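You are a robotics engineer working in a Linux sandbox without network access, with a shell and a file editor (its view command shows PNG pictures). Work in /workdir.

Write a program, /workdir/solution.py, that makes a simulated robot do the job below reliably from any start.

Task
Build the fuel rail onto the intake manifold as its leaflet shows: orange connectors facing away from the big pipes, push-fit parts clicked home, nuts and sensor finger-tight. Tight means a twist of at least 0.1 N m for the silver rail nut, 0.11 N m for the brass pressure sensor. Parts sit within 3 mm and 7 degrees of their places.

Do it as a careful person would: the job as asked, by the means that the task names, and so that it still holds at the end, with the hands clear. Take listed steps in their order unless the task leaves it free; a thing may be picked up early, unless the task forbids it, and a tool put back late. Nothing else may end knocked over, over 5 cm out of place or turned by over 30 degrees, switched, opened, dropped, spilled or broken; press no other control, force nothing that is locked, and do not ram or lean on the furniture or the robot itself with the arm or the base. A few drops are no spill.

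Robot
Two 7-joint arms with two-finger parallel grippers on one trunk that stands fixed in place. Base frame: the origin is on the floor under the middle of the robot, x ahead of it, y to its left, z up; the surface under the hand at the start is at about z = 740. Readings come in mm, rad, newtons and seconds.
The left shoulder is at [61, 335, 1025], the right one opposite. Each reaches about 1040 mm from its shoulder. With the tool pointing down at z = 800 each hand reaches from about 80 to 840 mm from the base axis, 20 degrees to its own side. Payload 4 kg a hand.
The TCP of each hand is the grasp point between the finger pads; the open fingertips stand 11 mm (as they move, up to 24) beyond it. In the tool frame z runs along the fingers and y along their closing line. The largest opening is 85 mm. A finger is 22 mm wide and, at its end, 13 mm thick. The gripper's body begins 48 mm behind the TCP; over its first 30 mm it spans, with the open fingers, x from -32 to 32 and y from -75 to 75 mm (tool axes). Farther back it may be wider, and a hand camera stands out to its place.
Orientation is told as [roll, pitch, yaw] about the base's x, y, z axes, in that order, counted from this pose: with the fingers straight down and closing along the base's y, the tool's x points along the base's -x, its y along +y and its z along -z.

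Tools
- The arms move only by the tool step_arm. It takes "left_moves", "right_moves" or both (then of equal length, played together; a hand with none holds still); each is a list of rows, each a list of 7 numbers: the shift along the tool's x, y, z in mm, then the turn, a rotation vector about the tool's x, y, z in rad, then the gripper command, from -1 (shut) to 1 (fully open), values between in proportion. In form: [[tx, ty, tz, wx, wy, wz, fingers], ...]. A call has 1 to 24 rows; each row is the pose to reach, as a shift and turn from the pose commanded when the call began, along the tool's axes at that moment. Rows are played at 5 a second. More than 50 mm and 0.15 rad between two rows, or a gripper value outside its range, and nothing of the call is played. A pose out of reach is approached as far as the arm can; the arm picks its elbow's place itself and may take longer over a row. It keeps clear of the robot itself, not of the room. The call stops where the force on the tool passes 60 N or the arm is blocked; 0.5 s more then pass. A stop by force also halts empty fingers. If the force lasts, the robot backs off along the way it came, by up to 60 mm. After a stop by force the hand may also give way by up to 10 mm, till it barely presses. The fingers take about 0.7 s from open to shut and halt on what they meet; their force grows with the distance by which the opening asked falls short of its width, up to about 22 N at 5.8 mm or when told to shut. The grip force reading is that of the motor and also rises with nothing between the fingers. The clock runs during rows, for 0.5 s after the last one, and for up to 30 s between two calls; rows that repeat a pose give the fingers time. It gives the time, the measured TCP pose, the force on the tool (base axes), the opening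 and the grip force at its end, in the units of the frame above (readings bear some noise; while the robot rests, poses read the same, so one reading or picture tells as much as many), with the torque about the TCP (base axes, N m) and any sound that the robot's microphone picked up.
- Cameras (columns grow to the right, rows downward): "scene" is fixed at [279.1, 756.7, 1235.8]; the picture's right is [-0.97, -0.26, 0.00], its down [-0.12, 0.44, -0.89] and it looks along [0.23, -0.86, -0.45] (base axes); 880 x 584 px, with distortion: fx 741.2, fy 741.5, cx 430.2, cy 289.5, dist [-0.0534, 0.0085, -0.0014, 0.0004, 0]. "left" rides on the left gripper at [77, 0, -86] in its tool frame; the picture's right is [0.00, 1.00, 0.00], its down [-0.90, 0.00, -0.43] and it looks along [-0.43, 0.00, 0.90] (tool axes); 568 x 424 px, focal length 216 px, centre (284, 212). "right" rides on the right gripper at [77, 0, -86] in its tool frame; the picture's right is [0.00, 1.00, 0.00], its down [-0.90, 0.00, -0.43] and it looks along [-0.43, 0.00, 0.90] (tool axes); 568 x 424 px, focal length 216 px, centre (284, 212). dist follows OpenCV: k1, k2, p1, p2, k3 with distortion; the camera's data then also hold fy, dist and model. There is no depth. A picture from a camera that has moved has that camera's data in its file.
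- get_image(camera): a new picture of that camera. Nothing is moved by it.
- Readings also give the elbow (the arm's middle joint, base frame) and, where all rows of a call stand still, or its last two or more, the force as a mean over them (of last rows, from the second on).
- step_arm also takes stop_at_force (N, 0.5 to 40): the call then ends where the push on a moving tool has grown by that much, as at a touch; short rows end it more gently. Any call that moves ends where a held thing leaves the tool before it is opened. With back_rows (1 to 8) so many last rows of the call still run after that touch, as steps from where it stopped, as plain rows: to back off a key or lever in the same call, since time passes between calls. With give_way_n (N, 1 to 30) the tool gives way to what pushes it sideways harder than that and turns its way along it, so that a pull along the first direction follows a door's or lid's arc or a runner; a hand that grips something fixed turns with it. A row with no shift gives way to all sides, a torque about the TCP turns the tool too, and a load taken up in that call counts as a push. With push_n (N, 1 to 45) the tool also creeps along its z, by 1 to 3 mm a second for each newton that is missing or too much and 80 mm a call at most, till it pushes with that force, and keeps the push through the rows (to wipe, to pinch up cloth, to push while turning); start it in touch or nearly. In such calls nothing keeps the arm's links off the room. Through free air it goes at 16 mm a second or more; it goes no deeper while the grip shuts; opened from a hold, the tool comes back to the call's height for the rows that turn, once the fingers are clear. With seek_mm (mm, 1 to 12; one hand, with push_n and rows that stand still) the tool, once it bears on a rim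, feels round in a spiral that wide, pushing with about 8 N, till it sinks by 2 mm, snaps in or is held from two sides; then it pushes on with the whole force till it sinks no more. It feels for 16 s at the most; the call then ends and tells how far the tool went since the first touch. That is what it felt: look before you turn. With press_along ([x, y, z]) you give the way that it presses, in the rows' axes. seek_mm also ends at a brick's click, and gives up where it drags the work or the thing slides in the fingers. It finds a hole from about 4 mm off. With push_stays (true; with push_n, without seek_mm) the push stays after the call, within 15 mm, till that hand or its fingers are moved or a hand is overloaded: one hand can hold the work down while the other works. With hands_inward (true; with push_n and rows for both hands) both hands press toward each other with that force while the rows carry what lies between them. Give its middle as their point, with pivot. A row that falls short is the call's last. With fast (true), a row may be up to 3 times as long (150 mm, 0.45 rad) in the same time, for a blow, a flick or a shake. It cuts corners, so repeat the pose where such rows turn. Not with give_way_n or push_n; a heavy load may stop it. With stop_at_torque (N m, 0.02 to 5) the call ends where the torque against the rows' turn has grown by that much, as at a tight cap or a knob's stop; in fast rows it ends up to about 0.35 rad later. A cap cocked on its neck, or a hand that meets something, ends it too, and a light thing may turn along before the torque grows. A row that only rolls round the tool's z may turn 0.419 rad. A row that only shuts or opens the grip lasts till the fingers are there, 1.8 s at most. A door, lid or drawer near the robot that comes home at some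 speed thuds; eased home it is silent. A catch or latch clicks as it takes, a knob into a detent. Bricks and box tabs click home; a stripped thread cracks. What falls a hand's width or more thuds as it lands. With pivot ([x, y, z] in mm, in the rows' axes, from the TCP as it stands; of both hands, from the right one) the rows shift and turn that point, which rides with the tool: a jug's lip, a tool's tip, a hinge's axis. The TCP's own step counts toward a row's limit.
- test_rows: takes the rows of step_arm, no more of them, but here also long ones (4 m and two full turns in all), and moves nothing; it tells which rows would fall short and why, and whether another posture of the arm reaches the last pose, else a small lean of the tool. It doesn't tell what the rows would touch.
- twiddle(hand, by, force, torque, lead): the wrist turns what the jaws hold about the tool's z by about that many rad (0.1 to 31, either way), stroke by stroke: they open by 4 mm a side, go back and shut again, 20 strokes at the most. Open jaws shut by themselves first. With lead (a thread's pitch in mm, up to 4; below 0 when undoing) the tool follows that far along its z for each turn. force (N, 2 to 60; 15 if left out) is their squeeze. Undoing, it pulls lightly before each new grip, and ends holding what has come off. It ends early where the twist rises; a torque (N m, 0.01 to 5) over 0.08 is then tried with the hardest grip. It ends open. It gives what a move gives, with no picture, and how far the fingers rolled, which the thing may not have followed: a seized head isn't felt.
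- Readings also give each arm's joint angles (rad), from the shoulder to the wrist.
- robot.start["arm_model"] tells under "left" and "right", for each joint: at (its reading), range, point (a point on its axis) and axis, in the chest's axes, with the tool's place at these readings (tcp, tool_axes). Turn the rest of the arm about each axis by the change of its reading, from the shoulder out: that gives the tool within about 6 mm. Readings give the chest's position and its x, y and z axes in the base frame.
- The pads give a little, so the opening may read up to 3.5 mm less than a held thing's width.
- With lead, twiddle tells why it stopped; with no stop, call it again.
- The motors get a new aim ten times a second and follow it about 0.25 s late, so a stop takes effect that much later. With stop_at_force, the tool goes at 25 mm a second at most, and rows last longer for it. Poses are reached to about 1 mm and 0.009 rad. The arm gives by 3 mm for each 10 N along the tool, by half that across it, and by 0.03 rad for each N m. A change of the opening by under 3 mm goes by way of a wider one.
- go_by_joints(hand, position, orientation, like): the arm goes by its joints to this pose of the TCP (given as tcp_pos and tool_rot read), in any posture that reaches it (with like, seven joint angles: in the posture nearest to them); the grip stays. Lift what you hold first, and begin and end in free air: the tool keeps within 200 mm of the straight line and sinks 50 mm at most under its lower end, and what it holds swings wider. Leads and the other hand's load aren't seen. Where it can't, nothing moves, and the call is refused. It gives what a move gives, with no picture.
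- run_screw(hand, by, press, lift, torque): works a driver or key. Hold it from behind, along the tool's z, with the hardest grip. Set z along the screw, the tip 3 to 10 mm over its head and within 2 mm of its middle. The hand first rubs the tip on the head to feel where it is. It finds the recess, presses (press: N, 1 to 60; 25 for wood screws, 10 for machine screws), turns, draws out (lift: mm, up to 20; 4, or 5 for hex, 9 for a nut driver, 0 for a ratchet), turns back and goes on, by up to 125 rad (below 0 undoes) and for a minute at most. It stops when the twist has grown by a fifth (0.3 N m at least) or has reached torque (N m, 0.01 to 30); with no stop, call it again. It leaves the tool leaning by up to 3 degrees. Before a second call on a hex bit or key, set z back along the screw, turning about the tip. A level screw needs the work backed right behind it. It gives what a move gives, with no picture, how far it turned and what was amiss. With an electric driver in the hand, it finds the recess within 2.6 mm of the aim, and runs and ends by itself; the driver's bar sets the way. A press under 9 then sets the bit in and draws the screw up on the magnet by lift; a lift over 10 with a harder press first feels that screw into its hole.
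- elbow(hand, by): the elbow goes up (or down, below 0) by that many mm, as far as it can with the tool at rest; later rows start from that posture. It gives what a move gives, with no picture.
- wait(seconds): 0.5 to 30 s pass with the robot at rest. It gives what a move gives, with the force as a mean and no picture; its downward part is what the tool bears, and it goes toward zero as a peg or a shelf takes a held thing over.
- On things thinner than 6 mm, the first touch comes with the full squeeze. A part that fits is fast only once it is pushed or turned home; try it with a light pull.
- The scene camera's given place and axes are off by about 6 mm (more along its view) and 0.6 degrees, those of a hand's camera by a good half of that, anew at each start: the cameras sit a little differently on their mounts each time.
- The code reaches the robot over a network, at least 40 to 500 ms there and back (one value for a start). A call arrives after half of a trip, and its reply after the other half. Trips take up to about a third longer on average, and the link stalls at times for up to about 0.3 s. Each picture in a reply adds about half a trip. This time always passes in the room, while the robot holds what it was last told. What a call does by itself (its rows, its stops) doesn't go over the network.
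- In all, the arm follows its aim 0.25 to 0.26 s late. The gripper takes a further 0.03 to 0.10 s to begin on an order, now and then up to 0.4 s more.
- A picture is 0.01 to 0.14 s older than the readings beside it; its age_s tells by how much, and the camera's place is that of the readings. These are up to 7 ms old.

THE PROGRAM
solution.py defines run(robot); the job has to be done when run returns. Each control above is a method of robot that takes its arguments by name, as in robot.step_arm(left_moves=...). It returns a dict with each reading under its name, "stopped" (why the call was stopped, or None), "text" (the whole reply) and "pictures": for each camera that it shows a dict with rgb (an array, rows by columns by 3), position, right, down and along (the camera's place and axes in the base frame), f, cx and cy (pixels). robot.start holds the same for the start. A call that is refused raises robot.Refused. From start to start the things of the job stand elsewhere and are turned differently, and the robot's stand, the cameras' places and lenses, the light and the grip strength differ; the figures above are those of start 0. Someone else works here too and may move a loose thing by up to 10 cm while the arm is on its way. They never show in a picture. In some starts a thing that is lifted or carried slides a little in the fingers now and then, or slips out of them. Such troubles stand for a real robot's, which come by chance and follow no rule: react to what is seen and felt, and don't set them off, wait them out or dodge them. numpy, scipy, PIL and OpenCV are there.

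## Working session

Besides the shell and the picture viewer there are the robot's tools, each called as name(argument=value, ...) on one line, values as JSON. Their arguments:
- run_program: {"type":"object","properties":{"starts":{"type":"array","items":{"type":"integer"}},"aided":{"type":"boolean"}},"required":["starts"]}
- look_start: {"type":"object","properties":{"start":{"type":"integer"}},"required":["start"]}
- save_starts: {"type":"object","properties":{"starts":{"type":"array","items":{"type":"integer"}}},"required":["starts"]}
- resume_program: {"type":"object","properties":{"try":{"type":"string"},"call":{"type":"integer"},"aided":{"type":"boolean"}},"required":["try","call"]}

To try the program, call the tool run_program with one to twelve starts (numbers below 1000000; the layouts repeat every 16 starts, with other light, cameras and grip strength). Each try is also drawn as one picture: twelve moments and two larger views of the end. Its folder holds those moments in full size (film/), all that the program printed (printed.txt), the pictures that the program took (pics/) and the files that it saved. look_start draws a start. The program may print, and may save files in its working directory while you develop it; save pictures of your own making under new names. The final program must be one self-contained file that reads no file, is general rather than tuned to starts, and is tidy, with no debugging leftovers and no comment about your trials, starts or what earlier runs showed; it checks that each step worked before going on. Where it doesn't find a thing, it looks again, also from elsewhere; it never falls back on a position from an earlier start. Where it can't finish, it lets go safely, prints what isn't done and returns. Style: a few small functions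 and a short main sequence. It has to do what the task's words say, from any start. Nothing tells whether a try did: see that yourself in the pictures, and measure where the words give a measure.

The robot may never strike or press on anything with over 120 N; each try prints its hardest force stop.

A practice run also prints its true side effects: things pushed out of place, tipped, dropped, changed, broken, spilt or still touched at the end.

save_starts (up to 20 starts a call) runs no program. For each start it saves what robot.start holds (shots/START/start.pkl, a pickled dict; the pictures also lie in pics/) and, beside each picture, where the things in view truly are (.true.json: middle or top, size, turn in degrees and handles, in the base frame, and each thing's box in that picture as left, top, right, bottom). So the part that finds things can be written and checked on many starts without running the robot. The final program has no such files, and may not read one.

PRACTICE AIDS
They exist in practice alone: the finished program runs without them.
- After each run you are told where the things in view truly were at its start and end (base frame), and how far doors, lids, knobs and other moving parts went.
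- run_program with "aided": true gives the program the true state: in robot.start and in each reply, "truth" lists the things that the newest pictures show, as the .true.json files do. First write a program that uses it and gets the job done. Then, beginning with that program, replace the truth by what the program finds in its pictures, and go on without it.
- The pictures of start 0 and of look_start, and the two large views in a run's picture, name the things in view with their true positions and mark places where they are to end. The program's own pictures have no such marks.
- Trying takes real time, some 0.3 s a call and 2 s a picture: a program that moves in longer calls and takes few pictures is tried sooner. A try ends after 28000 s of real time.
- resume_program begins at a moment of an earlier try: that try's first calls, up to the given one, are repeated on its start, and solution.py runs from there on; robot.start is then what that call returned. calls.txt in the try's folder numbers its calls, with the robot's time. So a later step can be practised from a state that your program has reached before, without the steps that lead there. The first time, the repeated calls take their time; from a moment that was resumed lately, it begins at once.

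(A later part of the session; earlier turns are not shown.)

```bash
cd /workdir && cat src/a_geometry.py src/b_models.py src/c_vision.py
```

```text
"""Builds the fuel rail onto the intake manifold, as its leaflet shows.

Lengths are in mm, angles in rad, and a pose is a 4 x 4 matrix in the base frame. Every thing is a
list of rods and boxes, which serves to find it in the hand cameras and to keep the hands off it.
"""
from collections import namedtuple
from contextlib import suppress
from functools import cache
from itertools import product

import cv2
import numpy as np
from numpy import pi
from numpy.linalg import inv, norm
from scipy.optimize import least_squares
from scipy.spatial.transform import Rotation


class Trouble(Exception):
    """A step did not work out."""


class OutOfReach(Trouble):
    """An arm fell short of its goal."""


# ---------------------------------------------------------------- poses and solids

Piece = namedtuple("Piece", "pose half is_round bore colour has_edges", defaults=[True])


def frame(at=(0, 0, 0), turn=(0, 0, 0)):
    pose = np.eye(4)
    pose[:3, :3], pose[:3, 3] = Rotation.from_rotvec(turn).as_matrix(), at
    return pose


def frames(axes, angles):
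    """Poses at the origin, one for each row of Euler angles."""
    poses = np.tile(np.eye(4), (len(angles), 1, 1))
    poses[:, :3, :3] = Rotation.from_euler(axes, angles).as_matrix()
    return poses


def apply(pose, points):
    return np.asarray(points, float) @ pose[:3, :3].T + pose[:3, 3]


def raised(pose, by):
    return frame((0, 0, by)) @ pose


def rotvec(pose):
    return Rotation.from_matrix(pose[:3, :3]).as_rotvec()


def apart(first, second):
    return norm(first[:3, 3] - second[:3, 3])


def tilt(pose):
    return np.arccos(np.clip(pose[..., 2, 2], -1, 1))


def wrap(angle):
    return (angle + pi) % (2 * pi) - pi


def rod(colour, radius, low, high, x=0, y=0, bore=0):
    half = np.array([radius, radius, (high - low) / 2])
    return Piece(frame((x, y, (low + high) / 2)), half, True, bore, colour)


def box(colour, at, size, turn=(0, 0, 0)):
    return Piece(frame(at, turn), np.array(size) / 2, False, 0, colour)


def block(x0, x1, y0, y1, top):
    return box("", ((x0 + x1) / 2, (y0 + y1) / 2, top / 2), (x1 - x0, y1 - y0, top))


def placed(model, pose):
    return [piece._replace(pose=pose @ piece.pose) for piece in model]


def distances(points, pieces):
    """How far each piece is from each point; below 0 where the point is inside."""
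    poses, half, is_round = (np.array([piece[k] for piece in pieces]) for k in range(3))
    local = (np.reshape(points, (1, -1, 3)) - poses[:, None, :3, 3]) @ poses[:, :3, :3]
    x, y, z = (abs(local[..., k]) - half[:, k, None] for k in range(3))
    x[is_round], y[is_round] = np.hypot(local[is_round, :, 0], local[is_round, :, 1]) - half[is_round, :1], -1e3
    return np.sqrt(x.clip(0) ** 2 + y.clip(0) ** 2 + z.clip(0) ** 2) + np.maximum(np.maximum(x, y), z).clip(None, 0)


def near(points, pieces, reach):
    """The pieces within reach of any of the points."""
    return [piece for piece, gap in zip(pieces, distances(points, pieces).min(1)) if gap < reach] if pieces else []


def clearance(points, pieces):
    """The least distance between the points and the pieces, or 30 if it is more."""
    return distances(points, pieces).min(initial=30) if pieces else 30


def corners(piece):
    return apply(piece.pose, np.array(list(product((-1, 1), repeat=3))) * piece.half)


def crossing(starts, rays, piece):
    """At what multiples of the rays they enter and leave the piece."""
    start, ray, half = apply(inv(piece.pose), starts), rays @ piece.pose[:3, :3] + 1e-9, piece.half - 0.15
    ends = np.stack([(-half - start) / ray, (half - start) / ray])
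    enter, leave = ends.min(0).max(-1), ends.max(0).min(-1)
    if piece.is_round:
        span = (ray[..., :2] ** 2).sum(-1)
        nearest = -(start * ray)[..., :2].sum(-1) / span
        chord = np.sqrt((nearest ** 2 - ((start[..., :2] ** 2).sum(-1) - half[0] ** 2) / span).clip(0))
        enter, leave = np.maximum(enter, nearest - chord), np.minimum(leave, nearest + chord)
    return enter, leave


def hidden(points, eye, pieces):
    """Which points have a piece between them and the eye."""
    hit = np.zeros(len(points), bool)
    for piece in pieces:
        enter, leave = crossing(points, eye - points, piece)
        hit |= np.maximum(enter, 0) < np.minimum(leave, 1)
    return hit


class Relief:
    """How high the solids stand over each mm of the bench, once grown by each of some margins."""

    def __init__(self, solids, level, margins):
        self.corner, self.size = np.array([50, -700]), np.array([900, 1400])
        heights = np.zeros(self.size, np.float32)
        for piece in solids:
            cells = (corners(piece)[:, :2] - self.corner).round().astype(int).clip(0, self.size - 1)
            (x0, y0), (x1, y1) = cells.min(0), cells.max(0)
            feet = np.mgrid[x0:x1 + 1, y0:y1 + 1, :1].reshape(3, -1).T + (*self.corner, 0)
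            enter, leave = crossing(feet, np.array([0, 0, 1]), piece)
            patch = heights[x0:x1 + 1, y0:y1 + 1]
            patch[:] = np.maximum(patch, (leave * (enter < leave)).reshape(patch.shape))
        discs = (np.uint8(np.hypot(*np.mgrid[-r:r + 1, -r:r + 1]) < r + 0.4) for r in margins)
        grown = [cv2.dilate(heights, disc).ravel() + r for disc, r in zip(discs, margins)]
        self.heights = np.maximum(grown, np.float32(level + 0.7))

    def lack(self, points):
        """For each margin, how far each point would have to rise to keep it."""
        x, y = ((points[:, k] - (self.corner[k] - 0.5)).astype(int) for k in (0, 1))
        return self.heights.take(x * self.size[1] + y, 1, mode="clip") - points[:, 2]


def skin(pieces, gap):
    """Points all over the pieces, about `gap` apart; each with its normal and its piece's number."""
    def spread(low, high):
        return np.linspace(low, high, int((high - low) / gap) + 2)

    found = []
    for number, piece in enumerate(pieces):
        x, y, z = piece.half
        if piece.is_round:
            circles = [(x, h, 0) for h in spread(-z, z)]
            circles += [(r, s * z, s) for r in spread(piece.bore, x)[:-1] for s in (-1, 1)]
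            faces = [(r * np.cos(a), r * np.sin(a), h, np.cos(a) * (not s), np.sin(a) * (not s), s)
                     for r, h, s in circles for a in spread(-pi * r, pi * r)[1:] / max(r, 1)]
        else:
            faces = [(*point, *(np.eye(3)[k] * np.sign(point[k])))
                     for point in product(spread(-x, x), spread(-y, y), spread(-z, z))
                     for k in range(3) if abs(point[k]) == piece.half[k]]
        faces = np.array(faces)
        found.append(np.c_[apply(piece.pose, faces[:, :3]), faces[:, 3:] @ piece.pose[:3, :3].T, [number] * len(faces)])
    found = np.vstack(found)
    return found[distances(found[:, :3], pieces).min(0) > -0.1]


def line(start, end):
    """Points along an edge, each with the edge's direction."""
    length = norm(end - start)
    count = int(np.clip(length / 2.3, 2, 40))
    points = start + np.outer((np.arange(count) + 0.5) / count, end - start)
    return np.c_[points, np.tile((end - start) / length, (count, 1))]


def ring(radius, height):
    angle = np.linspace(0, 2 * pi, int(np.clip(radius * 4, 4, 36)), endpoint=False)
    c, s = np.cos(angle), np.sin(angle)
    return np.c_[radius * c, radius * s, height + 0 * c, -s, c, 0 * c]


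def outline(piece, eye):
    """The edges of a piece as they would show from the eye."""
    radius, _, half = piece.half
    if piece.is_round:
        x, y, _ = apply(inv(piece.pose), eye)
        edges = [ring(r, z) for r in (radius, piece.bore) if r for z in (-half, half)]
        for angle in np.arctan2(y, x) + np.arccos(min(1, radius / np.hypot(x, y))) * np.array([-1, 1]):
            top = np.array([radius * np.cos(angle), radius * np.sin(angle), half])
            edges.append(line(top * [1, 1, -1], top))
    else:
        edges = [line(np.roll([-1, a, b], k) * piece.half, np.roll([1, a, b], k) * piece.half)
                 for k, a, b in product(range(3), (-1, 1), (-1, 1))]
    edges = np.vstack(edges)
    return np.c_[apply(piece.pose, edges[:, :3]), edges[:, 3:] @ piece.pose[:3, :3].T]


# ---------------------------------------------------------------- the things

# The manifold's and the rail's x runs along them, their y towards the big pipes.
BOSSES, STUDS, NIPPLES, PORTS, STUD_Y = (-144, -48, 48, 144), (-96, 96), (-152, 152), (-40, 35), 34
MANIFOLD = [box("silver", (0, 26, 4), (368, 88, 8)),
            *(rod("silver", 14, 8, 28, x, bore=9.7) for x in BOSSES),
            *(rod("silver", 22, 8, 52, x, 42, bore=18) for x in BOSSES),
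            *(rod("silver", 9.5, 8, 65, x, STUD_Y) for x in STUDS),
            *(rod("silver", 4, 65, 125, x, STUD_Y) for x in STUDS)]
RAIL = [*placed([rod("silver", 10, -167, 167)], frame(turn=(0, pi / 2, 0))),
        *(rod("silver", 10.7, -22, -6, x) for x in BOSSES),
        *(rod("silver", 10, 5, 20, x, bore=5.6) for x in PORTS),
        *(rod("silver", 3.9, 8, 30, x) for x in NIPPLES),
        *(box("silver", (x, 23, 8), (22, 46, 3.4)) for x in STUDS),
        *(rod("silver", 4.5, 9.5, 9.8, x, STUD_Y) for x in STUDS)]
# The bench's frame lies on its top, under the rack, with x towards the wall.
RACK_HOLES, RACK_TOP = (-85.2, -25.3, 27.8, 77.8, 127.8, 177.8), 27
RACK = [rod("silver", 5.5, RACK_TOP - 0.1, RACK_TOP, 0, y) for y in RACK_HOLES]
# Rack, rail stand, ledge and leaflets; then the stations to the left and right, and their small kit.
FIXTURES = [block(-14, 14, -111, 201, RACK_TOP), block(178, 202, -167, 173, 4),
            *(rod("", 6, 4, 24, 190, y) for y in (-141, 147)), *(rod("", 4, 4, 40, 210, y) for y in (-93, 99)),
            *(block(202, 218, y - 10, y + 10, 4) for y in (-93, 99)),
            block(285, 400, -700, 700, 81), box("", (420, 0, 220), (100, 1400, 400), (0, 0.4, 0)),
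            block(-80, -49, 368, 600, 45), rod("", 55, 0, 55, 100, 450),
            block(88, 211, -280, -252, 35), rod("", 7, 35, 85, 110, -266), rod("", 10, 35, 132, 187, -266),
            block(66, 237, -520, -318, 10), block(78, 230, -500, -337, 79), block(137, 163, -337, -316, 36),
            block(100, 235, -480, -370, 210)]
KIT = [rod("", 23, 0, 14, 89, 305), rod("", 13, 0, 17, 0, 308), rod("", 6, 0, 20, -66, 308),
       *(rod("", 14, 0, 44, 2, y) for y in (-267, -320, -374)), *(rod("", 7, 0, 12, -74, y) for y in (-266, -312, -359))]

# A small part's z runs from its foot to its top, as it sits when fitted.
PARTS = {
    "spacer": [rod("brown", 9, 0, 40, bore=4.7)],
    "grommet": [rod("black", 8.75, 0, 15, bore=5.3)],
    "injector": [box("orange", (0, -13.1, 49.8), (12.3, 17.4, 9.6), (-0.44, 0, 0)), rod("silver", 4.75, 0, 22),
                 rod("silver", 8.5, 22, 38), rod("black", 8.5, 38, 60), rod("black", 5, 60, 76),
                 rod("green", 6, 69.5, 72.5), box("black", (0, -21, 53.5), (9.4, 0.4, 6), (-0.44, 0, 0))],
    "nut": [rod("silver", 7, 2, 11, bore=4), rod("silver", 8.5, 0, 2)],
    "damper": [rod("red", 15, 12.5, 29), rod("red", 17, 20.5, 23.5), rod("silver", 4.7, 0, 9.3),
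               rod("red", 9, 10, 32)._replace(has_edges=False), rod("red", 3, 9.3, 33)._replace(has_edges=False)],
    "sensor": [rod("brass", 12, 9, 20), rod("brass", 4.7, 0, 9), rod("black", 9, 20, 32), rod("black", 7, 32, 41, bore=5)],
    "cap": [rod("yellow", 8, 16, 18), rod("yellow", 6.5, 0, 16, bore=4)]}
# The slants at which a part comes to rest, and the patches that give it away: colour, radius, height.
RESTS = {"spacer": (0, pi / 2), "grommet": (0, pi / 2), "injector": (0, pi / 2), "nut": (0, pi, 1.7),
         "damper": (0, pi, 1.4), "sensor": (0, pi, 1.75), "cap": (0, pi, 1.5)}
PATCHES = {"spacer": [("brown", 9, 30), ("brown", 9, 12)], "grommet": [("black", 9, 10)], "nut": [("silver", 7, 8)],
           "injector": [("orange", 6, 11), ("orange", 6, 53)], "damper": [("red", 15, 20)],
           "sensor": [("brass", 11, 16), ("black", 8, 32)], "cap": [("yellow", 8, 12)]}
# Ranges of hue (degrees), saturation and value, once the picture is balanced on the blue mat.
COLOURS = {"brown": (5, 25, 0.35, 1, 25, 200), "red": (-12, 7, 0.38, 1, 60, 255), "orange": (14, 30, 0.45, 1, 95, 255),
           "brass": (35, 50, 0.32, 1, 40, 255), "yellow": (50, 66, 0.36, 1, 70, 255), "green": (125, 165, 0.4, 1, 40, 255),
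           "black": (-180, 180, 0, 1, 0, 92), "silver": (-180, 180, 0, 0.17, 85, 255)}


MODELS = {"manifold": MANIFOLD, "rail": RAIL, **PARTS}


def grip(height, width, depth=5, x=0, turn=(0, 0, 0), spins=()):
    """A round stretch for the pads: its frame, its width, and how far the tips reach past it."""
    return frame((x, 0, height), turn), width, depth, spins


def endwise(length):
    return grip(length / 2, length, turn=(pi / 2, 0, 0), spins=(0, pi))


# The best grips come first. Beyond the first FIRM ones, the part would swing if it were turned up.
FIRM = 3
GRIPS = {"spacer": [grip(28, 18), grip(18, 18), endwise(40)], "grommet": [grip(13.5, 18), grip(9, 18), endwise(15)],
         "cap": [grip(16, 16), endwise(18)], "nut": [grip(8.5, 15), endwise(11)], "damper": [grip(21, 34), endwise(33)],
         "sensor": [grip(16, 25), grip(28, 18), endwise(41)],
         "injector": [grip(50, 17, spins=(-pi / 2, pi / 2)), grip(30, 17), endwise(76), grip(73, 12), grip(9, 10)],
         "rail": [grip(0, 20, 10, -2, (0, pi / 2, 0)), *(grip(16, 20, x=x) for x in PORTS)]}

# The leaflet's steps in order. For each kind: its seats on the manifold, how far above its seat it first
# meets its mate, below what height it has surely gone in, by how much it is lowered a row, and what holds it.
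Step = namedtuple("Step", "seats entry inside pace fastening")
STEPS = {"spacer": Step([(x, STUD_Y, 65) for x in STUDS], 61, 4, 2.5, "weight"),
         "grommet": Step([(x, 0, 21) for x in BOSSES], 7, 3, 1.5, "weight"),
         "injector": Step([(x, 0, 14) for x in BOSSES], 22, 10, 1.5, "click"),
         "rail": Step([(0, 0, 100.5)], 21, 3, 0.8, "weight"),
         "nut": Step([(x, STUD_Y, 109.5) for x in STUDS], 17, 13, 1.5, "thread"),
         "damper": Step([(PORTS[0], 0, 111.5)], 9, 5, 1.5, "click"),
         "sensor": Step([(PORTS[1], 0, 111)], 10, 6.5, 1.5, "thread"),
         "cap": Step([(x, 0, 114.5) for x in NIPPLES], 17, 8, 1.5, "click")}
KEYED, PITCH, TIGHT = ("injector", "rail"), 1.25, 0.18


@cache
def body(kind):
    """Points all over a thing, in its own frame."""
    return skin(MODELS[kind], 3 if kind in PARTS else 6)[:, :3]


def middle(kind, pose):
    return apply(pose, (0, 0, (body(kind)[:, 2].min() + body(kind)[:, 2].max()) / 2))


CAMERA = (77, 0, -86)


@cache
def hand_model(width):
    """The hand in its tool frame: pads, fingers, knuckles, outer links, the fingers' ribs, body, wrist and camera."""
    tip, side = fingertip(width), width / 2
    pair = [((0, side + 3.5, tip - 19), (22, 7, 38)), ((0, side + 6.5, tip - 24), (21, 13, 38)),
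            ((0, side + 14, tip - 52), (38, 32, 30)), ((0, 52, -70), (34, 48, 72)),
            ((0, side + 16, 2.3 * tip - 56), (10, 10, 16)), ((0, side + 29, 2.3 * tip - 70), (10, 18, 20))]
    return [*(box("black", np.multiply(at, (1, s, 1)), size) for at, size in pair for s in (-1, 1)),
            box("black", (0, 0, -70), (60, 80, 50)), box("black", (-42, 0, -100), (26, 36, 44)),
            rod("black", 47, -340, -95), box("black", (72, 0, -147), (80, 48, 134)),
            box("black", (55, 0, -155), (60, 92, 34))]


def fingertip(width):
    """How far the fingertips stand beyond the TCP at this opening."""
    return 24 - 0.93 * (57 - np.sqrt(57 ** 2 - (width / 2 - 5) ** 2))


# ---------------------------------------------------------------- pictures and edges

class View:
    """A hand camera's picture with the place it was taken from."""

    def __init__(self, picture, mount, hand):
        self.told = frame(picture["position"])
        self.told[:3, :3] = np.transpose([picture[key] for key in ("right", "down", "along")])
        self.focal, self.centre = picture["f"], np.array([picture["cx"], picture["cy"]]) - 0.5
        self.rgb, self.hand = picture["rgb"], hand
        self.toned = 16 * np.sqrt(self.rgb.astype(np.float32))
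        self.colours = colour_shares(self.rgb)
        self.remount(mount)
        self.clear = np.zeros(self.rgb.shape[:2], np.uint8)
        self.clear[2:-50, 2:-2] = 1
        for piece in hand[:8]:
            pixels = self.project(corners(piece._replace(half=piece.half + 0.6)))
            cv2.fillConvexPoly(self.clear, cv2.convexHull(pixels.round().astype(np.int32)), 0)

    def remount(self, mount):
        self.pose = self.told @ mount
        self.eye = self.pose[:3, 3]

    def project(self, points):
        local = (points - self.eye.astype(points.dtype)) @ self.pose[:3, :3].astype(points.dtype)
        return local[..., :2] / np.maximum(local[..., 2:], 5) * self.focal + self.centre.astype(points.dtype)


def colour_shares(rgb):
    """For each named colour, a picture of how well each pixel matches it, from 0 to 255."""
    pixels = rgb.astype(np.float32)
    mat = pixels[(pixels[..., 2] > 1.35 * pixels[..., 0]) & (pixels[..., 2] > 1.12 * pixels[..., 1]) & (pixels[..., 2] > 90)]
    if len(mat) > 2000:
        pixels *= np.float32([96, 122, 154] / np.median(mat, 0))
    hue, saturation, value = cv2.split(cv2.cvtColor(pixels, cv2.COLOR_RGB2HSV))
    value, shares = np.minimum(value, 255), {}
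    for name, (h0, h1, s0, s1, v0, v1) in COLOURS.items():
        off = [(abs((hue - (h0 + h1) / 2 + 180) % 360 - 180) - (h1 - h0) / 2) / 6,
               (s0 - saturation) / 0.08, (saturation - s1) / 0.08, (v0 - value) / 25, (value - v1) / 25]
        shares[name] = (255 * np.clip(1 - np.max(off, 0), 0, 1)).astype(np.uint8)
    return shares


def sample(image, pixels):
    """The image's values at a two-dimensional array of pixels; 0 outside it."""
    return cv2.remap(image, pixels.astype(np.float32), None, cv2.INTER_LINEAR)


def match(view, edges, reach):
    """For each model edge point, the picture's edge within reach: pixel, normal and strength."""
    pixel = view.project(edges[:, :3])
    along = view.project(edges[:, :3] + 0.1 * edges[:, 3:]) - pixel
    normal = along[:, ::-1] * [1, -1] / (norm(along, axis=1)[:, None] + 1e-9)
    steps = np.arange(-reach - 1, reach + 1.01, 0.5)
    profile = sample(view.toned, pixel[:, None] + steps[:, None] * normal[:, None])
    slope, steps = norm(profile[:, 2:] - profile[:, :-2], axis=2), steps[2:-2]
    left, middle, right = slope[:, :-2], slope[:, 1:-1], slope[:, 2:]
    peak = middle * (middle >= left) * (middle >= right)
    best = np.arange(len(pixel)), (np.sqrt(peak) * np.exp(-0.7 * (steps / reach) ** 2)).argmax(1)
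    offset = steps[best[1]] + 0.25 * np.clip(((right - left) / (2 * middle - left - right + 1e-6))[best], -1, 1)
    return pixel + offset[:, None] * normal, normal, np.clip((peak[best] - 4) / 20, 0, 1)


def sightings(model, pose, views, reach, others=()):
    """Per view: the model's visible edge points, in its own frame, and their matches."""
    pieces, found = placed(model, pose), []
    for view in views:
        edges = np.vstack([outline(piece, view.eye) for piece in pieces if piece.has_edges])
        edges = edges[sample(view.clear, view.project(edges[None, :, :3]))[0] > 0]
        edges = edges[~hidden(edges[:, :3], view.eye, [*pieces, *others])]
        if len(edges) > 5:
            found.append((view, apply(inv(pose), edges[:, :3]), *match(view, edges, reach)))
    return found


def misses(found, pose):
    """By how many pixels the model at this pose misses each matched edge."""
    return np.concatenate([((view.project(apply(pose, points)) - pixel) * normal).sum(1)
                           for view, points, pixel, normal, _ in found])


def refine(model, pose, views, doubt, about=None, others=(), reaches=(4, 3, 2, 1.5)):
    """Fits a pose to the pictures' edges; returns it with the share of edges that agree.

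    `doubt` is how far it may be off, in shifts along and turns round the axes of the pose `about`."""
    def moved(x):
        return about @ frame(*np.reshape(x * doubt, (2, 3))) @ inv(about) @ pose

    x, about = np.zeros(6), pose if about is None else about
    for reach in reaches:
        found = sightings(model, moved(x), views, reach, others)
        if not found:
            return pose, 0
        strength, miss = np.concatenate([f[-1] for f in found]), misses(found, moved(x))
        slopes = np.transpose([misses(found, moved(x + e)) - miss for e in 1e-3 * np.eye(6)]) / 1e-3
        step = np.zeros(6)
        for _ in range(8):
            weighted = slopes.T * strength / (1 + ((miss + slopes @ step) / (0.3 * reach)) ** 2)
            step = -np.linalg.solve(weighted @ slopes + np.eye(6), weighted @ miss + x)
        x = x + step
    return moved(x), strength @ (abs(miss + slopes @ step) < 0.8) / (len(miss) + 8)


# ---------------------------------------------------------------- things known by their holes

def floor_plan(bench, height):
    """A grid of points over the work top, 1 mm apart, at this height."""
    x, y = np.mgrid[-170:300, -400:400]
    return np.float32(np.dstack([x, y, np.full(x.shape, height)]) + bench[:3, 3])


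def hole_map(views, plan, radius):
    """How much each point of the plan looks like a dark hole in a bright face."""
    total = count = 0
    for view in views:
        pixels = view.project(plan)
        light, seen = np.log(sample(view.toned.mean(2), pixels) + 10), sample(view.clear, pixels)
        for angle in np.arange(12) * pi / 6:
            outer, inner = (cv2.warpAffine(light, np.c_[np.eye(2), r * np.array([np.cos(angle), np.sin(angle)])],
                                           light.shape[::-1]) for r in (radius + 2, radius - 2))
            total = total + np.clip((outer - inner) / 0.15, -1, 1) * seen / 12
        count = count + seen
    return cv2.GaussianBlur(total / np.maximum(count, 1).astype(np.float32), (0, 0), 1)


def peaks(heat, plan, least):
    """The points of the plan where the heat peaks, hottest first."""
    tops = (heat == cv2.dilate(heat, np.ones((9, 9)))) & (heat > least)
    return plan[tops][np.argsort(-heat[tops])].astype(float)


def find_by_holes(groups, views, bench, height, slack=3, yaws=np.arange(-pi, pi, 0.008)):
    """The level pose that best explains groups of holes, each (height, radius, places); and its score."""
    plan = floor_plan(bench, height)
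    heats = [hole_map(views, floor_plan(bench, height + top), radius) for top, radius, _ in groups]
    turns = Rotation.from_euler("z", yaws[:, None]).as_matrix()[:, :2, :2]
    origins = np.vstack([peaks(heat, plan, 0.3)[:40, None, :2] - turns @ place
                         for heat, (_, _, places) in zip(heats, groups) for place in places])
    if not len(origins):
        return bench, 0
    score = np.mean([sample(cv2.dilate(heat, np.ones((slack, slack))) + 0.1 * heat,
                            (origins + turns @ place - plan[0, 0, :2])[..., ::-1])
                     for heat, (_, _, places) in zip(heats, groups) for place in places], 0)
    best = np.unravel_index(score.argmax(), score.shape)
    return frame((*origins[best], plan[0, 0, 2]), (0, 0, yaws[best[1]])), score[best]


def calibrate(views, bench):
    """From views of the rack: the camera's true seat on its mount, the bench's pose, and the share of the
    holes' edges that agree."""
    def settle(x):
        for view in views:
            view.remount(frame(x[:3], x[3:6]))
        return bench @ frame(x[6:9], (0, 0, x[9]))

    plan, found = floor_plan(bench, RACK_TOP), []
    for view in views:
        spots = peaks(hole_map([view], plan, 5.5), plan, 0.55)
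        for hole in np.array([(0, y, RACK_TOP) for y in RACK_HOLES]):
            gaps = norm(apply(bench, hole) - spots, axis=1)
            if gaps.min(initial=99) < 20:
                found.append((view, np.array([hole, hole]), view.project(spots[gaps.argmin()]), np.eye(2), np.ones(2)))
    x, doubt = np.zeros(10), np.array([4, 4, 6, 0.007, 0.007, 0.007, 20, 20, 3, 0.1])
    for scale, reach in ((5, 0), (1.5, 2.5), (0.7, 2), (0.7, 1.5), (0.7, 0)):
        if len(found) < 3:
            return np.eye(4), bench, 0
        strength = np.concatenate([f[-1] for f in found])
        x = least_squares(lambda x: np.r_[strength * scale * np.arctan(misses(found, settle(x)) / scale), x / doubt], x,
                          x_scale=doubt).x
        found = sightings(RACK, settle(x), views, reach) if reach else found
    return frame(x[:3], x[3:6]), settle(x), strength @ (abs(misses(found, settle(x))) < 0.8) / len(strength)
```

```bash
cd /workdir && cat src/d_parts.py src/e_arm.py src/f_plan.py
```

```text
# ---------------------------------------------------------------- finding the small parts

DICE = np.random.default_rng(0)
DIRECTIONS = Rotation.random(200, DICE).apply([0, 0, 1])
CONNECTOR = np.array([point for point in skin(PARTS["injector"], 1.5) if point[6] == 0])


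class Likeness:
    """Tells how well the colours in pictures fit a kind of part at given poses."""

    def __init__(self, kind):
        model, self.groups = PARTS[kind], []
        points, grown = DICE.permutation(skin(model, 1.2)), [piece._replace(half=piece.half + 1.4) for piece in model]
        colours = np.array([model[int(number)].colour for number in points[:, 6]])
        shares = {name: np.mean(colours == name) ** 0.4 for name in sorted(set(colours))}
        for name, share in shares.items():
            share /= sum(shares.values())
            on, normal = np.hsplit(points[colours == name][:int(200 * share), :6], 2)
            around = on + 2.2 * normal
            shown = np.array([(normal @ way).clip(0) * ~hidden(on + 0.1 * normal, 1e4 * way, model) for way in DIRECTIONS])
            beside = np.array([~hidden(around - 200 * way, 1e4 * way, grown) for way in DIRECTIONS])
            shown, beside = (seen / (seen.sum(1, keepdims=True) + 1) for seen in (shown, beside))
            self.groups.append((name, np.float32(np.vstack([on, around]).T), np.float32(np.c_[shown, -0.6 * beside] * share / 255),
                                share * (1 - shown.sum(1)) / 2))

    def __call__(self, poses, views):
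        total = 0
        for view in views:
            seen = np.float32(inv(view.pose) @ poses)
            way = (np.einsum("nij,ni->nj", seen[:, :3, :3], seen[:, :3, 3]) @ DIRECTIONS.T).argmin(1)
            for name, points, weights, unseen in self.groups:
                x, y, z = (seen[:, :3, :3] @ points + seen[:, :3, 3:]).transpose(1, 0, 2)
                pixels = np.stack([x / z * view.focal + float(view.centre[0]), y / z * view.focal + float(view.centre[1])], -1)
                total += (sample(view.colours[name], pixels) * weights[way]).sum(1) + unseen[way]
        return total / len(views)


likeness = cache(Likeness)


def resting(kind, places, level):
    """Poses that touch the level, from rows of: x and y of the first piece, yaw, slant and roll."""
    poses = frames("ZYZ", places[:, 2:])
    poses[:, :2, 3] = places[:, :2] - poses[:, :2, :3] @ MODELS[kind][0].pose[:3, 3]
    poses[:, 2, 3] = level - (poses[:, 2, :3] @ body(kind).T).min(1) + 5 * (kind == "injector") * poses[:, 2, 2] ** 8
    return poses


def search(kind, spot, views, level):
    """Poses near the spot whose colours fit: the best at each slant of rest, and the best that lean on
    something. Each comes with whether it leans."""
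    long, rests = kind == "injector", RESTS[kind]
    starts = np.array([(group, *spot[:2], yaw, slant, roll) for group, slant in enumerate([*rests, 0.6, 1.35, 1.8, 2.4])
                       for yaw in np.arange(0, 2 * pi, 0.4 if long else 0.8) for roll in (0, pi)[:1 + long]])
    group, x = starts[:, 0], starts[:, 1:]
    for size, kept in ((1, 8), (0.8, 5), (0.7, 3), (0.6, 2), (0.5, 2), (0.4, 2), (0.3, 1), (0.25, 1), (0.2, 1), (0.1, 1)):
        steps = DICE.normal(0, size * np.array([5, 5, 0.3, 0.3, 0.5 * long]), (24, *x.shape))
        steps *= DICE.random(steps.shape) < 0.7
        steps[0], steps[:, group < len(rests), 3:] = 0, 0
        fits = likeness(kind)(resting(kind, (x + steps).reshape(-1, 5), level), views).reshape(24, -1)
        x, fits = (x + steps)[fits.argmax(0), np.arange(len(x))], fits.max(0)
        order = np.argsort(-fits)
        keep = [k for g in set(group) for k in order[group[order] == g][:kept] if fits[k] > fits.max() - 0.15 - 0.4 * size]
        x, fits, group = x[keep], fits[keep], group[keep]
        if fits.max() < 0.4 - 0.25 * size:
            return []
    return list(zip(resting(kind, x, level), group >= len(rests)))


def best_roll(pose, views):
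    """An injector's pose, turned round its axis till the connector best covers what is orange."""
    poses, score = pose @ frames("z", np.arange(0, 2 * pi, 0.02)[:, None]), 0
    points, normals = (CONNECTOR[:, k:k + 3] @ poses[:, :3, :3].transpose(0, 2, 1) for k in (0, 3))
    points += pose[:3, 3]
    for view in views:
        pixels, rays = view.project(points), view.eye - points
        areas = (normals * rays).sum(2).clip(0) / norm(rays, axis=2) ** 3 * sample(view.clear, pixels)
        areas[areas > 0] *= ~hidden(points[areas > 0], view.eye, placed(PARTS["injector"][3:6], pose))
        score += (areas * (sample(np.maximum(view.colours["orange"], view.colours["brown"]), pixels) - 127.0)).sum(1)
    return poses[np.argmax(score)]


def polish(kind, pose, views, others, doubt):
    """Refines a part's pose; returns it with how well both its edges and its colours fit."""
    def rolled(pose):
        return best_roll(pose, views) if kind == "injector" and tilt(pose) < 0.5 else pose

    about = frame(middle(kind, pose))
    pose, agreement = refine(PARTS[kind], rolled(pose), views, np.array(doubt), about, others, (2.5, 1.5, 1.5))
    pose = rolled(pose)
    if kind in ("spacer", "grommet") and pose[2, 2] < 0:
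        pose = pose @ frame((0, 0, body(kind)[:, 2].max()), (pi, 0, 0))
    return pose, agreement * likeness(kind)(pose[None], views)[0].clip(0) ** 0.5


def fittest(found):
    """Of pairs of a pose and its fit, the best."""
    return max(found, key=lambda pair: pair[1])


def locate(kind, spot, views, others, level, is_thorough=False):
    """The best pose for a part of this kind at the spot, and its fit."""
    def judged(pose, leans):
        turn = 0.15 if leans or kind == "injector" else 0.003
        pose, fit = polish(kind, pose, views, others, (2, 2, 1 if turn > 0.1 else 0.4, turn, turn, 0.15))
        points = apply(pose, body(kind)[body(kind)[:, 2] > 25 * (kind == "injector")])
        sunk, covered = -clearance(points, others), hidden(points, spot + (0, 0, 1000), others).mean()
        oddness = leans * (0.16 if abs(pose[2, 2]) > 0.97 else 0.06) + 0.04 * (tilt(pose) > 2.5)
        return pose, fit - oddness - 0.05 * max(sunk - 2, 0) - 0.3 * covered

    around = spot + 12 * np.array([(0, 0, 0), (1, 0, 0), (-1, 0, 0), (0, 1, 0), (0, -1, 0)])
    views = [view for view in views if sample(view.clear, view.project(around)[None]).all()]
    if not views:
        return frame(spot), 0
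    views.sort(key=lambda view: norm(view.eye - spot) + 200 * hidden(spot[None], view.eye, others)[0])
    views, jolts = (views, 150) if is_thorough else (views[:4], 0)
    others = near([spot + share * (view.eye - spot) for view in views for share in (0, 0.2, 0.4)] + [spot], others, 50)
    upright = [(resting(kind, np.array([(*spot[:2], 0, 0, 0)]), level)[0], False)] * (kind != "injector")
    best = fittest([(frame(spot), 0), *(judged(*start) for start in upright + search(kind, spot, views, level))])
    for size in np.linspace(1, 0.2, jolts):
        if 0.15 < best[1] < 0.55:
            about = frame(middle(kind, best[0]))
            pose = about @ frame(*DICE.normal(0, size * np.array([[2.5], [0.7]]), (2, 3))) @ inv(about) @ best[0]
            best = fittest([best, judged(raised(pose, level - apply(pose, body(kind))[:, 2].min()), True)])
    return best


def patches(kind, views, bench):
    """Spots where a telling colour of the part shows in about its size, the clearest first."""
    for colour, radius, height in PATCHES[kind]:
        plan, total, count = floor_plan(bench, height), 0, 1e-20
        for view in views:
            pixels = view.project(plan)
            weight = sample(view.clear, pixels) * (((plan - np.float32(view.eye))[..., :2] ** 2).sum(2) + 4e4) ** -2
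            total, count = total + sample(view.colours[colour], pixels) * weight / 255, count + weight
        heat, wide = (cv2.GaussianBlur(total / count, (0, 0), k * radius) for k in (0.7, 1.6))
        if kind == "nut":
            heat += 0.6 * hole_map(views, floor_plan(bench, 11), 4)
        yield from peaks(heat - 0.8 * wide, plan, 0.1 if colour in ("black", "silver") else 0.04)


# ---------------------------------------------------------------- the arms

def tool(at, yaw, lean=(0, 0)):
    """A tool pose: fingers down, camera towards `yaw`, then the wrist leant towards x and y."""
    return frame(at, (-lean[1], lean[0], 0)) @ frame(turn=(0, 0, yaw)) @ frame(turn=(pi, 0, 0))


def heading(poses):
    camera = poses[..., :2, 0] + poses[..., :2, 2] * poses[..., 2, :1] / (1.000001 - poses[..., 2, 2:3])
    return np.arctan2(camera[..., 1], camera[..., 0])


def tool_terms(pose):
    """The arguments of tool() for this pose, in one row."""
    return np.r_[pose[:3, 3], heading(pose), -pose[:2, 2] * (pi - tilt(pose)) / (norm(pose[:2, 2]) + 1e-12)]


@cache
def hand_skin(*widths):
    """Points all over the hand at these openings."""
    return np.vstack([skin(model[part], gap)[:, :3] for model in map(hand_model, widths)
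                      for part, gap in ((slice(4), 2.5), (slice(4, 12), 5), (slice(12, None), 10))])


class Arm:
    HAND, POSTURE = 310, [-0.45, 0.12, 0, 1.68, 0, 1.34, 0.47]

    def __init__(self, robot, side):
        self.robot, self.side, self.sign = robot, side, 1 if side == "left" else -1
        self.shoulder = np.array([60, 335 * self.sign, 1025])
        self.home = tool((380, 490 * self.sign, 1060), 0)
        self.mount, self.opening, self.heard = np.eye(4), 85, ""
        self.note(robot.start)

    def note(self, reply, aim=None):
        """Takes in a reply. The aim that rows count from is drawn towards the pose measured."""
        def reading(name):
            return reply[f"{self.side}_{name}"]

        self.pose = frame(reading("tcp_pos"))
        turn = Rotation.from_euler("xyz", reading("tool_rot")) * Rotation.from_euler("y", pi)
        self.pose[:3, :3] = turn.as_matrix()
        self.width, self.joints = reading("gripper_width"), reading("joint angles")
        self.heard += str(reply.get("heard"))
        if aim is None or reply["stopped"] or "out of reach" in reply["text"] or apart(aim, self.pose) > 6:
            self.aim = self.pose
        else:
            error = inv(aim) @ self.pose
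            self.aim = aim @ frame(0.3 * error[:3, 3], 0.3 * rotvec(error))
        log_reply(self, reply)  #DEV
        return reply

    def call(self, control, **arguments):
        try:
            return control(**arguments)
        except self.robot.Refused as refusal:
            raise Trouble(f"the robot refused: {refusal}") from refusal

    def is_parked(self):
        return apart(self.pose, self.home) < 15

    def is_holding(self):
        return self.opening == 0 and self.width > 4

    def stretch(self, poses):
        """From the shoulder to the wrist."""
        return poses[..., :3, 3] - self.HAND * poses[..., :3, 2] - self.shoulder

    def bearing(self, poses):
        return np.arctan2(self.stretch(poses)[..., 1], self.stretch(poses)[..., 0])

    def strain(self, poses):
        """How awkward poses are for this arm; infinite where they are out of reach."""
        length, bearing = norm(self.stretch(poses), axis=-1), self.bearing(poses)
        twist = abs(wrap(heading(poses) - bearing))
        within = (length > 300) & (length < 710) & (bearing * self.sign > -1.2)
        within &= twist < 2.75 - 0.4 * (pi - tilt(poses))
        return np.where(within, 0.04 * twist ** 2 + ((length - 480) / 400) ** 2 + ((length - 500) / 260) ** 4, np.inf)

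    def eased(self, pose):
        """The pose, with the wrist leant towards the shoulder as far as the arm's length asks."""
        for _ in range(30):
            if norm(self.stretch(pose)) < 718:
                break
            axis = np.cross(pose[:3, 2], self.stretch(pose))
            pose = pose @ frame(turn=0.015 * axis @ pose[:3, :3] / norm(axis))
        return pose

    def path(self, goals, step):
        """Poses from here through the goals in straight lines, turning the way the wrist allows."""
        def unwound(pose, middle):
            terms = tool_terms(pose)
            terms[3] = middle + wrap(terms[3] - middle)
            return terms

        path = [unwound(self.aim, self.bearing(self.aim) - self.sign * self.joints[6])]
        for goal in map(self.eased, goals):
            change = unwound(goal, self.bearing(goal)) - path[-1]
            count = int(max(norm(change[:3]) / step, (abs(change[3]) + norm(change[4:])) / 0.13)) + 1
            path += list(np.linspace(path[-1], path[-1] + change, count + 1)[1:])
        return [tool(terms[:3], terms[3], terms[4:]) for terms in path[1:]]

    def play(self, poses, **options):
        steps = [inv(self.aim) @ pose for pose in poses]
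        rows = [[*map(float, (*step[:3, 3], *rotvec(step), self.opening / 42.5 - 1))] for step in steps]
        return self.note(self.call(self.robot.step_arm, **{f"{self.side}_moves": rows}, **options), poses[-1])

    def go(self, *goals, step=45, **options):
        """Moves through the goals; returns why it stopped early, if it did."""
        path = self.path(goals, step)
        for first in range(0, len(path), 24):
            reply = self.play(path[first:first + 24], **options)
            if reply["stopped"] or "out of reach" in reply["text"]:
                return reply["stopped"] or "out of reach"

    def feel(self, goal, force, step=5):
        """Moves slowly till the push grows by this force; returns how far above the goal it ends."""
        stopped = self.go(goal, step=step, stop_at_force=force)
        if stopped and "force" not in stopped:
            raise Trouble(stopped)
        return self.pose[2, 3] - goal[2, 3]

    def vantage(self, pose, relief):
        """The pose, raised till the hand has room at any opening."""
        pose = self.eased(pose)
        return raised(pose, relief.lack(apply(pose, hand_skin(0, 40, 85))).max(initial=0))

    def travel(self, goal, relief, load=np.empty((0, 3))):
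        """Goes up, across and down to the goal, as low as the relief allows for the hand and its load.
        The hand crosses upright, since a leaning one may flip the wrist over."""
        points = np.vstack([hand_skin(round(self.width)), load])
        for is_retry in (False, True):
            if is_retry or not (len(load) or -1.4 < self.joints[2] < 0.8):
                self.unwind()
            way = [self.aim, goal]
            if apart(*way) > 60 or norm(rotvec(inv(self.aim) @ goal)) > 0.2:
                way[1:1] = [tool(pose[:3, 3], heading(pose)) for pose in way if tilt(pose) < pi - 0.25]
            height = max(pose[2, 3] + relief.lack(apply(pose, points)).max() for pose in self.path(way, 15))
            way = [raised(pose, max(height - pose[2, 3], 0)) for pose in way] + [goal]
            turns = [pose for last, pose in zip([self.aim, *way], way) if norm(pose - last) > 0.05]
            stopped = self.go(*np.repeat(turns, 2, 0), step=25 if is_retry or len(load) else 45)
            if stopped and stopped != "out of reach":
                raise Trouble(f"the {self.side} hand did not get through: {stopped}")
            if apart(self.pose, goal) < 6:
                return
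        raise OutOfReach(f"the {self.side} hand fell short")

    def unwind(self):
        """Goes home and takes the usual posture there, with the elbow up and the wrist bent down."""
        log("UNWIND", self.side, self.joints)  #DEV
        self.go(raised(self.aim, self.home[2, 3] - self.aim[2, 3]))
        self.go(self.home)
        self.note(self.call(self.robot.go_by_joints, hand=self.side, position=self.home[:3, 3].tolist(),
                            orientation=[0, 0, pi], like=self.POSTURE))

    def grip(self, opening):
        if opening != self.opening:
            self.opening, aim = opening, self.aim
            self.play([aim])
            self.aim = aim

    def twiddle(self, angle):
        """Screws on what is between the fingers; tells whether it came tight."""
        reply = self.note(self.call(self.robot.twiddle, hand=self.side, by=angle, lead=PITCH, torque=TIGHT))
        self.opening = self.width
        return "torque asked for" in str(reply["stopped"])

    def look(self):
        reply = self.robot.get_image(camera=self.side)
        picture, self.heard = reply["pictures"][self.side], self.heard + str(reply.get("heard"))
        reply.get("heard") and log("  HEARD IN LOOK", reply["heard"])  #DEV
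        log_view(self, picture)  #DEV
        return View(picture, self.mount, placed(hand_model(self.width), self.pose))


# ---------------------------------------------------------------- planning grasps

Thing = namedtuple("Thing", "kind pose")
Move = namedtuple("Move", "arm hold width goal tightness")
TURNS = np.arange(24) * pi / 12
SPUN = frames("z", TURNS[:, None])
SPARE, TOUCHING, BACK = 8, 20, frame((0, 0, -35))


def awkwardness(tools):
    """The cost of a hand's slant; infinite if it leans too far or closes too steeply."""
    lean, cant = pi - tilt(tools), abs(tools[..., 2, 1])
    return np.where((lean < 1.1) & (cant < 0.55), 0.5 * lean + 0.4 * lean ** 2 + 2 * cant, np.inf)


def before(pose, by=25):
    """From where the fingers slide in to a grasp: as nearly from above as the plane of the pads allows."""
    way = pose[2, :3] * (1, 0, 1)
    return pose @ frame(by * way / norm(way))


def cheapest(costs, surcharge):
    """The index with about the least cost plus surcharge, or None, and that sum. Works out few surcharges."""
    best, least = None, TOUCHING
    for index in np.argsort(costs):
        if costs[index] + 0.1 >= least:
            break
        if (total := costs[index] + surcharge(index)) < least:
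            best, least = index, total
    return best, least


def even_terms(thing):
    """Evenly spaced grasps, as rows of: which grip, spin round it, lean, and shift along and into the pads."""
    rows = []
    for rank, (spot, _, _, spins) in enumerate(GRIPS[thing.kind]):
        x, y = (thing.pose @ spot)[2, :2]
        rows += product([rank], spins or np.arctan2(y, x) + TURNS, TURNS, (0, -6, 6), [0])
    return np.array(rows)[grasps(thing, np.array(rows))[2] < np.inf]


def grasps(thing, terms):
    """For rows of terms: the tool's poses in the thing's frame, the widths and the costs."""
    rank, spin, lean, along, into = terms.T
    spots, widths, depths = (np.array([grip[k] for grip in GRIPS[thing.kind]])[rank.astype(int)] for k in range(3))
    holds = spots @ frames("ZYX", np.c_[spin, lean, pi + 0 * spin])
    holds[:, :3, 3] += along[:, None] * holds[:, :3, 0] + (into + depths - fingertip(widths))[:, None] * holds[:, :3, 2]
    return holds, widths, awkwardness(thing.pose @ holds) + 0.3 * rank + 0.06 * np.hypot(along, into)


class Planner:
    """Finds grasps that keep the hand clear of the solids, both where a thing is and where it goes."""

    def __init__(self, bench, solids):
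        self.arms, self.failed = bench.arms, bench.failed_grasps
        self.relief, self.known = Relief(solids, bench.level, (0, 1, 2, 3, 5)), {}

    def tightness(self, pose, width):
        """The cost of the lack of room round the open hand; over TOUCHING by how much of it would touch."""
        key = (*np.round(pose[:3] * [50, 50, 50, 3]).flat, width)
            for stride in (15, 1):
                lack = self.relief.lack(apply(pose, hand_skin(min(width + SPARE, 85))[::stride]))
                if lack[0].max() > 0:
                    break
            touch = (stride * lack[0].clip(0, 4).sum()) ** 0.5 / 4
            self.known[key] = TOUCHING + touch if touch else (1.5, 0.8, 0.4, 0.2, 0)[(lack[1:].max(1) < 0).sum()]

    def pick_cost(self, thing, hold, width):
        """The tightness of a grasp and of the way in to it, and more if one like it has just failed."""
        pose = thing.pose @ hold
        cost = self.tightness(pose, width)
        if cost < TOUCHING and abs(pose[2, 1]) > 0.05:
            cost = max(cost, self.tightness(before(pose), width))
        fouls = cost < TOUCHING and clearance(apply(inv(hold), body(thing.kind)), hand_model(width)[:6]) < -0.7
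        alike = np.array([pose[:3, 1] @ failed[:3, 1] for failed in self.failed if apart(pose, failed) < 25])
        return cost + TOUCHING * fouls + (2 * alike ** 8 + alike ** 7).sum()

    def difficulty(self, thing, terms):
        """The cost of the best of these grasps."""
        holds, widths, costs = grasps(thing, terms)
        return cheapest(costs, lambda k: self.pick_cost(thing, holds[k], widths[k]))[1]

    def options(self, thing):
        """Yields the terms of the even grasps if one of them is easy, then with others bred from the best."""
        brood = [even_terms(thing)]
        if self.difficulty(thing, brood[0]) < 0.75:
            yield brood[0]
        has_spins = np.array([bool(grip[3]) for grip in GRIPS[thing.kind]])
        for size in (1, 1, 0.7, 0.7, 0.5, 0.3):
            costs = [cost + (cost < np.inf and self.pick_cost(thing, hold, width))
                     for hold, width, cost in zip(*grasps(thing, brood[-1]))]
            ranked, ranks = brood[-1][np.argsort(costs)], range(len(has_spins))
            terms = np.vstack([ranked[ranked[:, 0] == rank][:40 // len(ranks)] for rank in ranks]).repeat(10, 0)
            steps = size * DICE.normal(0, (0, 0.1, 0.1, 2, 2), terms.shape)
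            steps[has_spins[terms[:, 0].astype(int)], 1] = 0
            brood.append((terms + steps).clip((0, -99, -99, -8.5, -3), (9, 99, 99, 8.5, 8)))
        yield np.vstack(brood)

    def move(self, thing, terms, goals):
        """The easiest move of the thing to one of the goals by one of these grasps, or None."""
        @cache
        def at_start(pick):
            return self.pick_cost(thing, holds[pick], widths[pick])

        def at_both_ends(index):
            _, pick, goal = np.unravel_index(index, totals.shape)
            if at_start(pick) >= TOUCHING:
                return TOUCHING
            return at_start(pick) + max(self.tightness(ends[pick, goal] @ way, widths[pick]) for way in (frame(), BACK))

        terms = terms[(terms[:, 0] < FIRM) | (abs(tilt(goals[0]) - tilt(thing.pose)) < 0.6)]
        if not len(terms):
            return None
        holds, widths, costs = grasps(thing, terms)
        ends = np.array(goals) @ holds[:, None]
        totals = np.array([(costs + arm.strain(thing.pose @ holds) + 0.1 * arm.is_parked())[:, None]
                           + awkwardness(ends) + 0.5 * arm.strain(raised(ends, 30)) for arm in self.arms])
        best, _ = cheapest(totals.ravel(), at_both_ends)
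        if best is not None:
            side, pick, goal = np.unravel_index(best, totals.shape)
            return Move(self.arms[side], holds[pick], widths[pick], goals[goal], at_start(pick))
```

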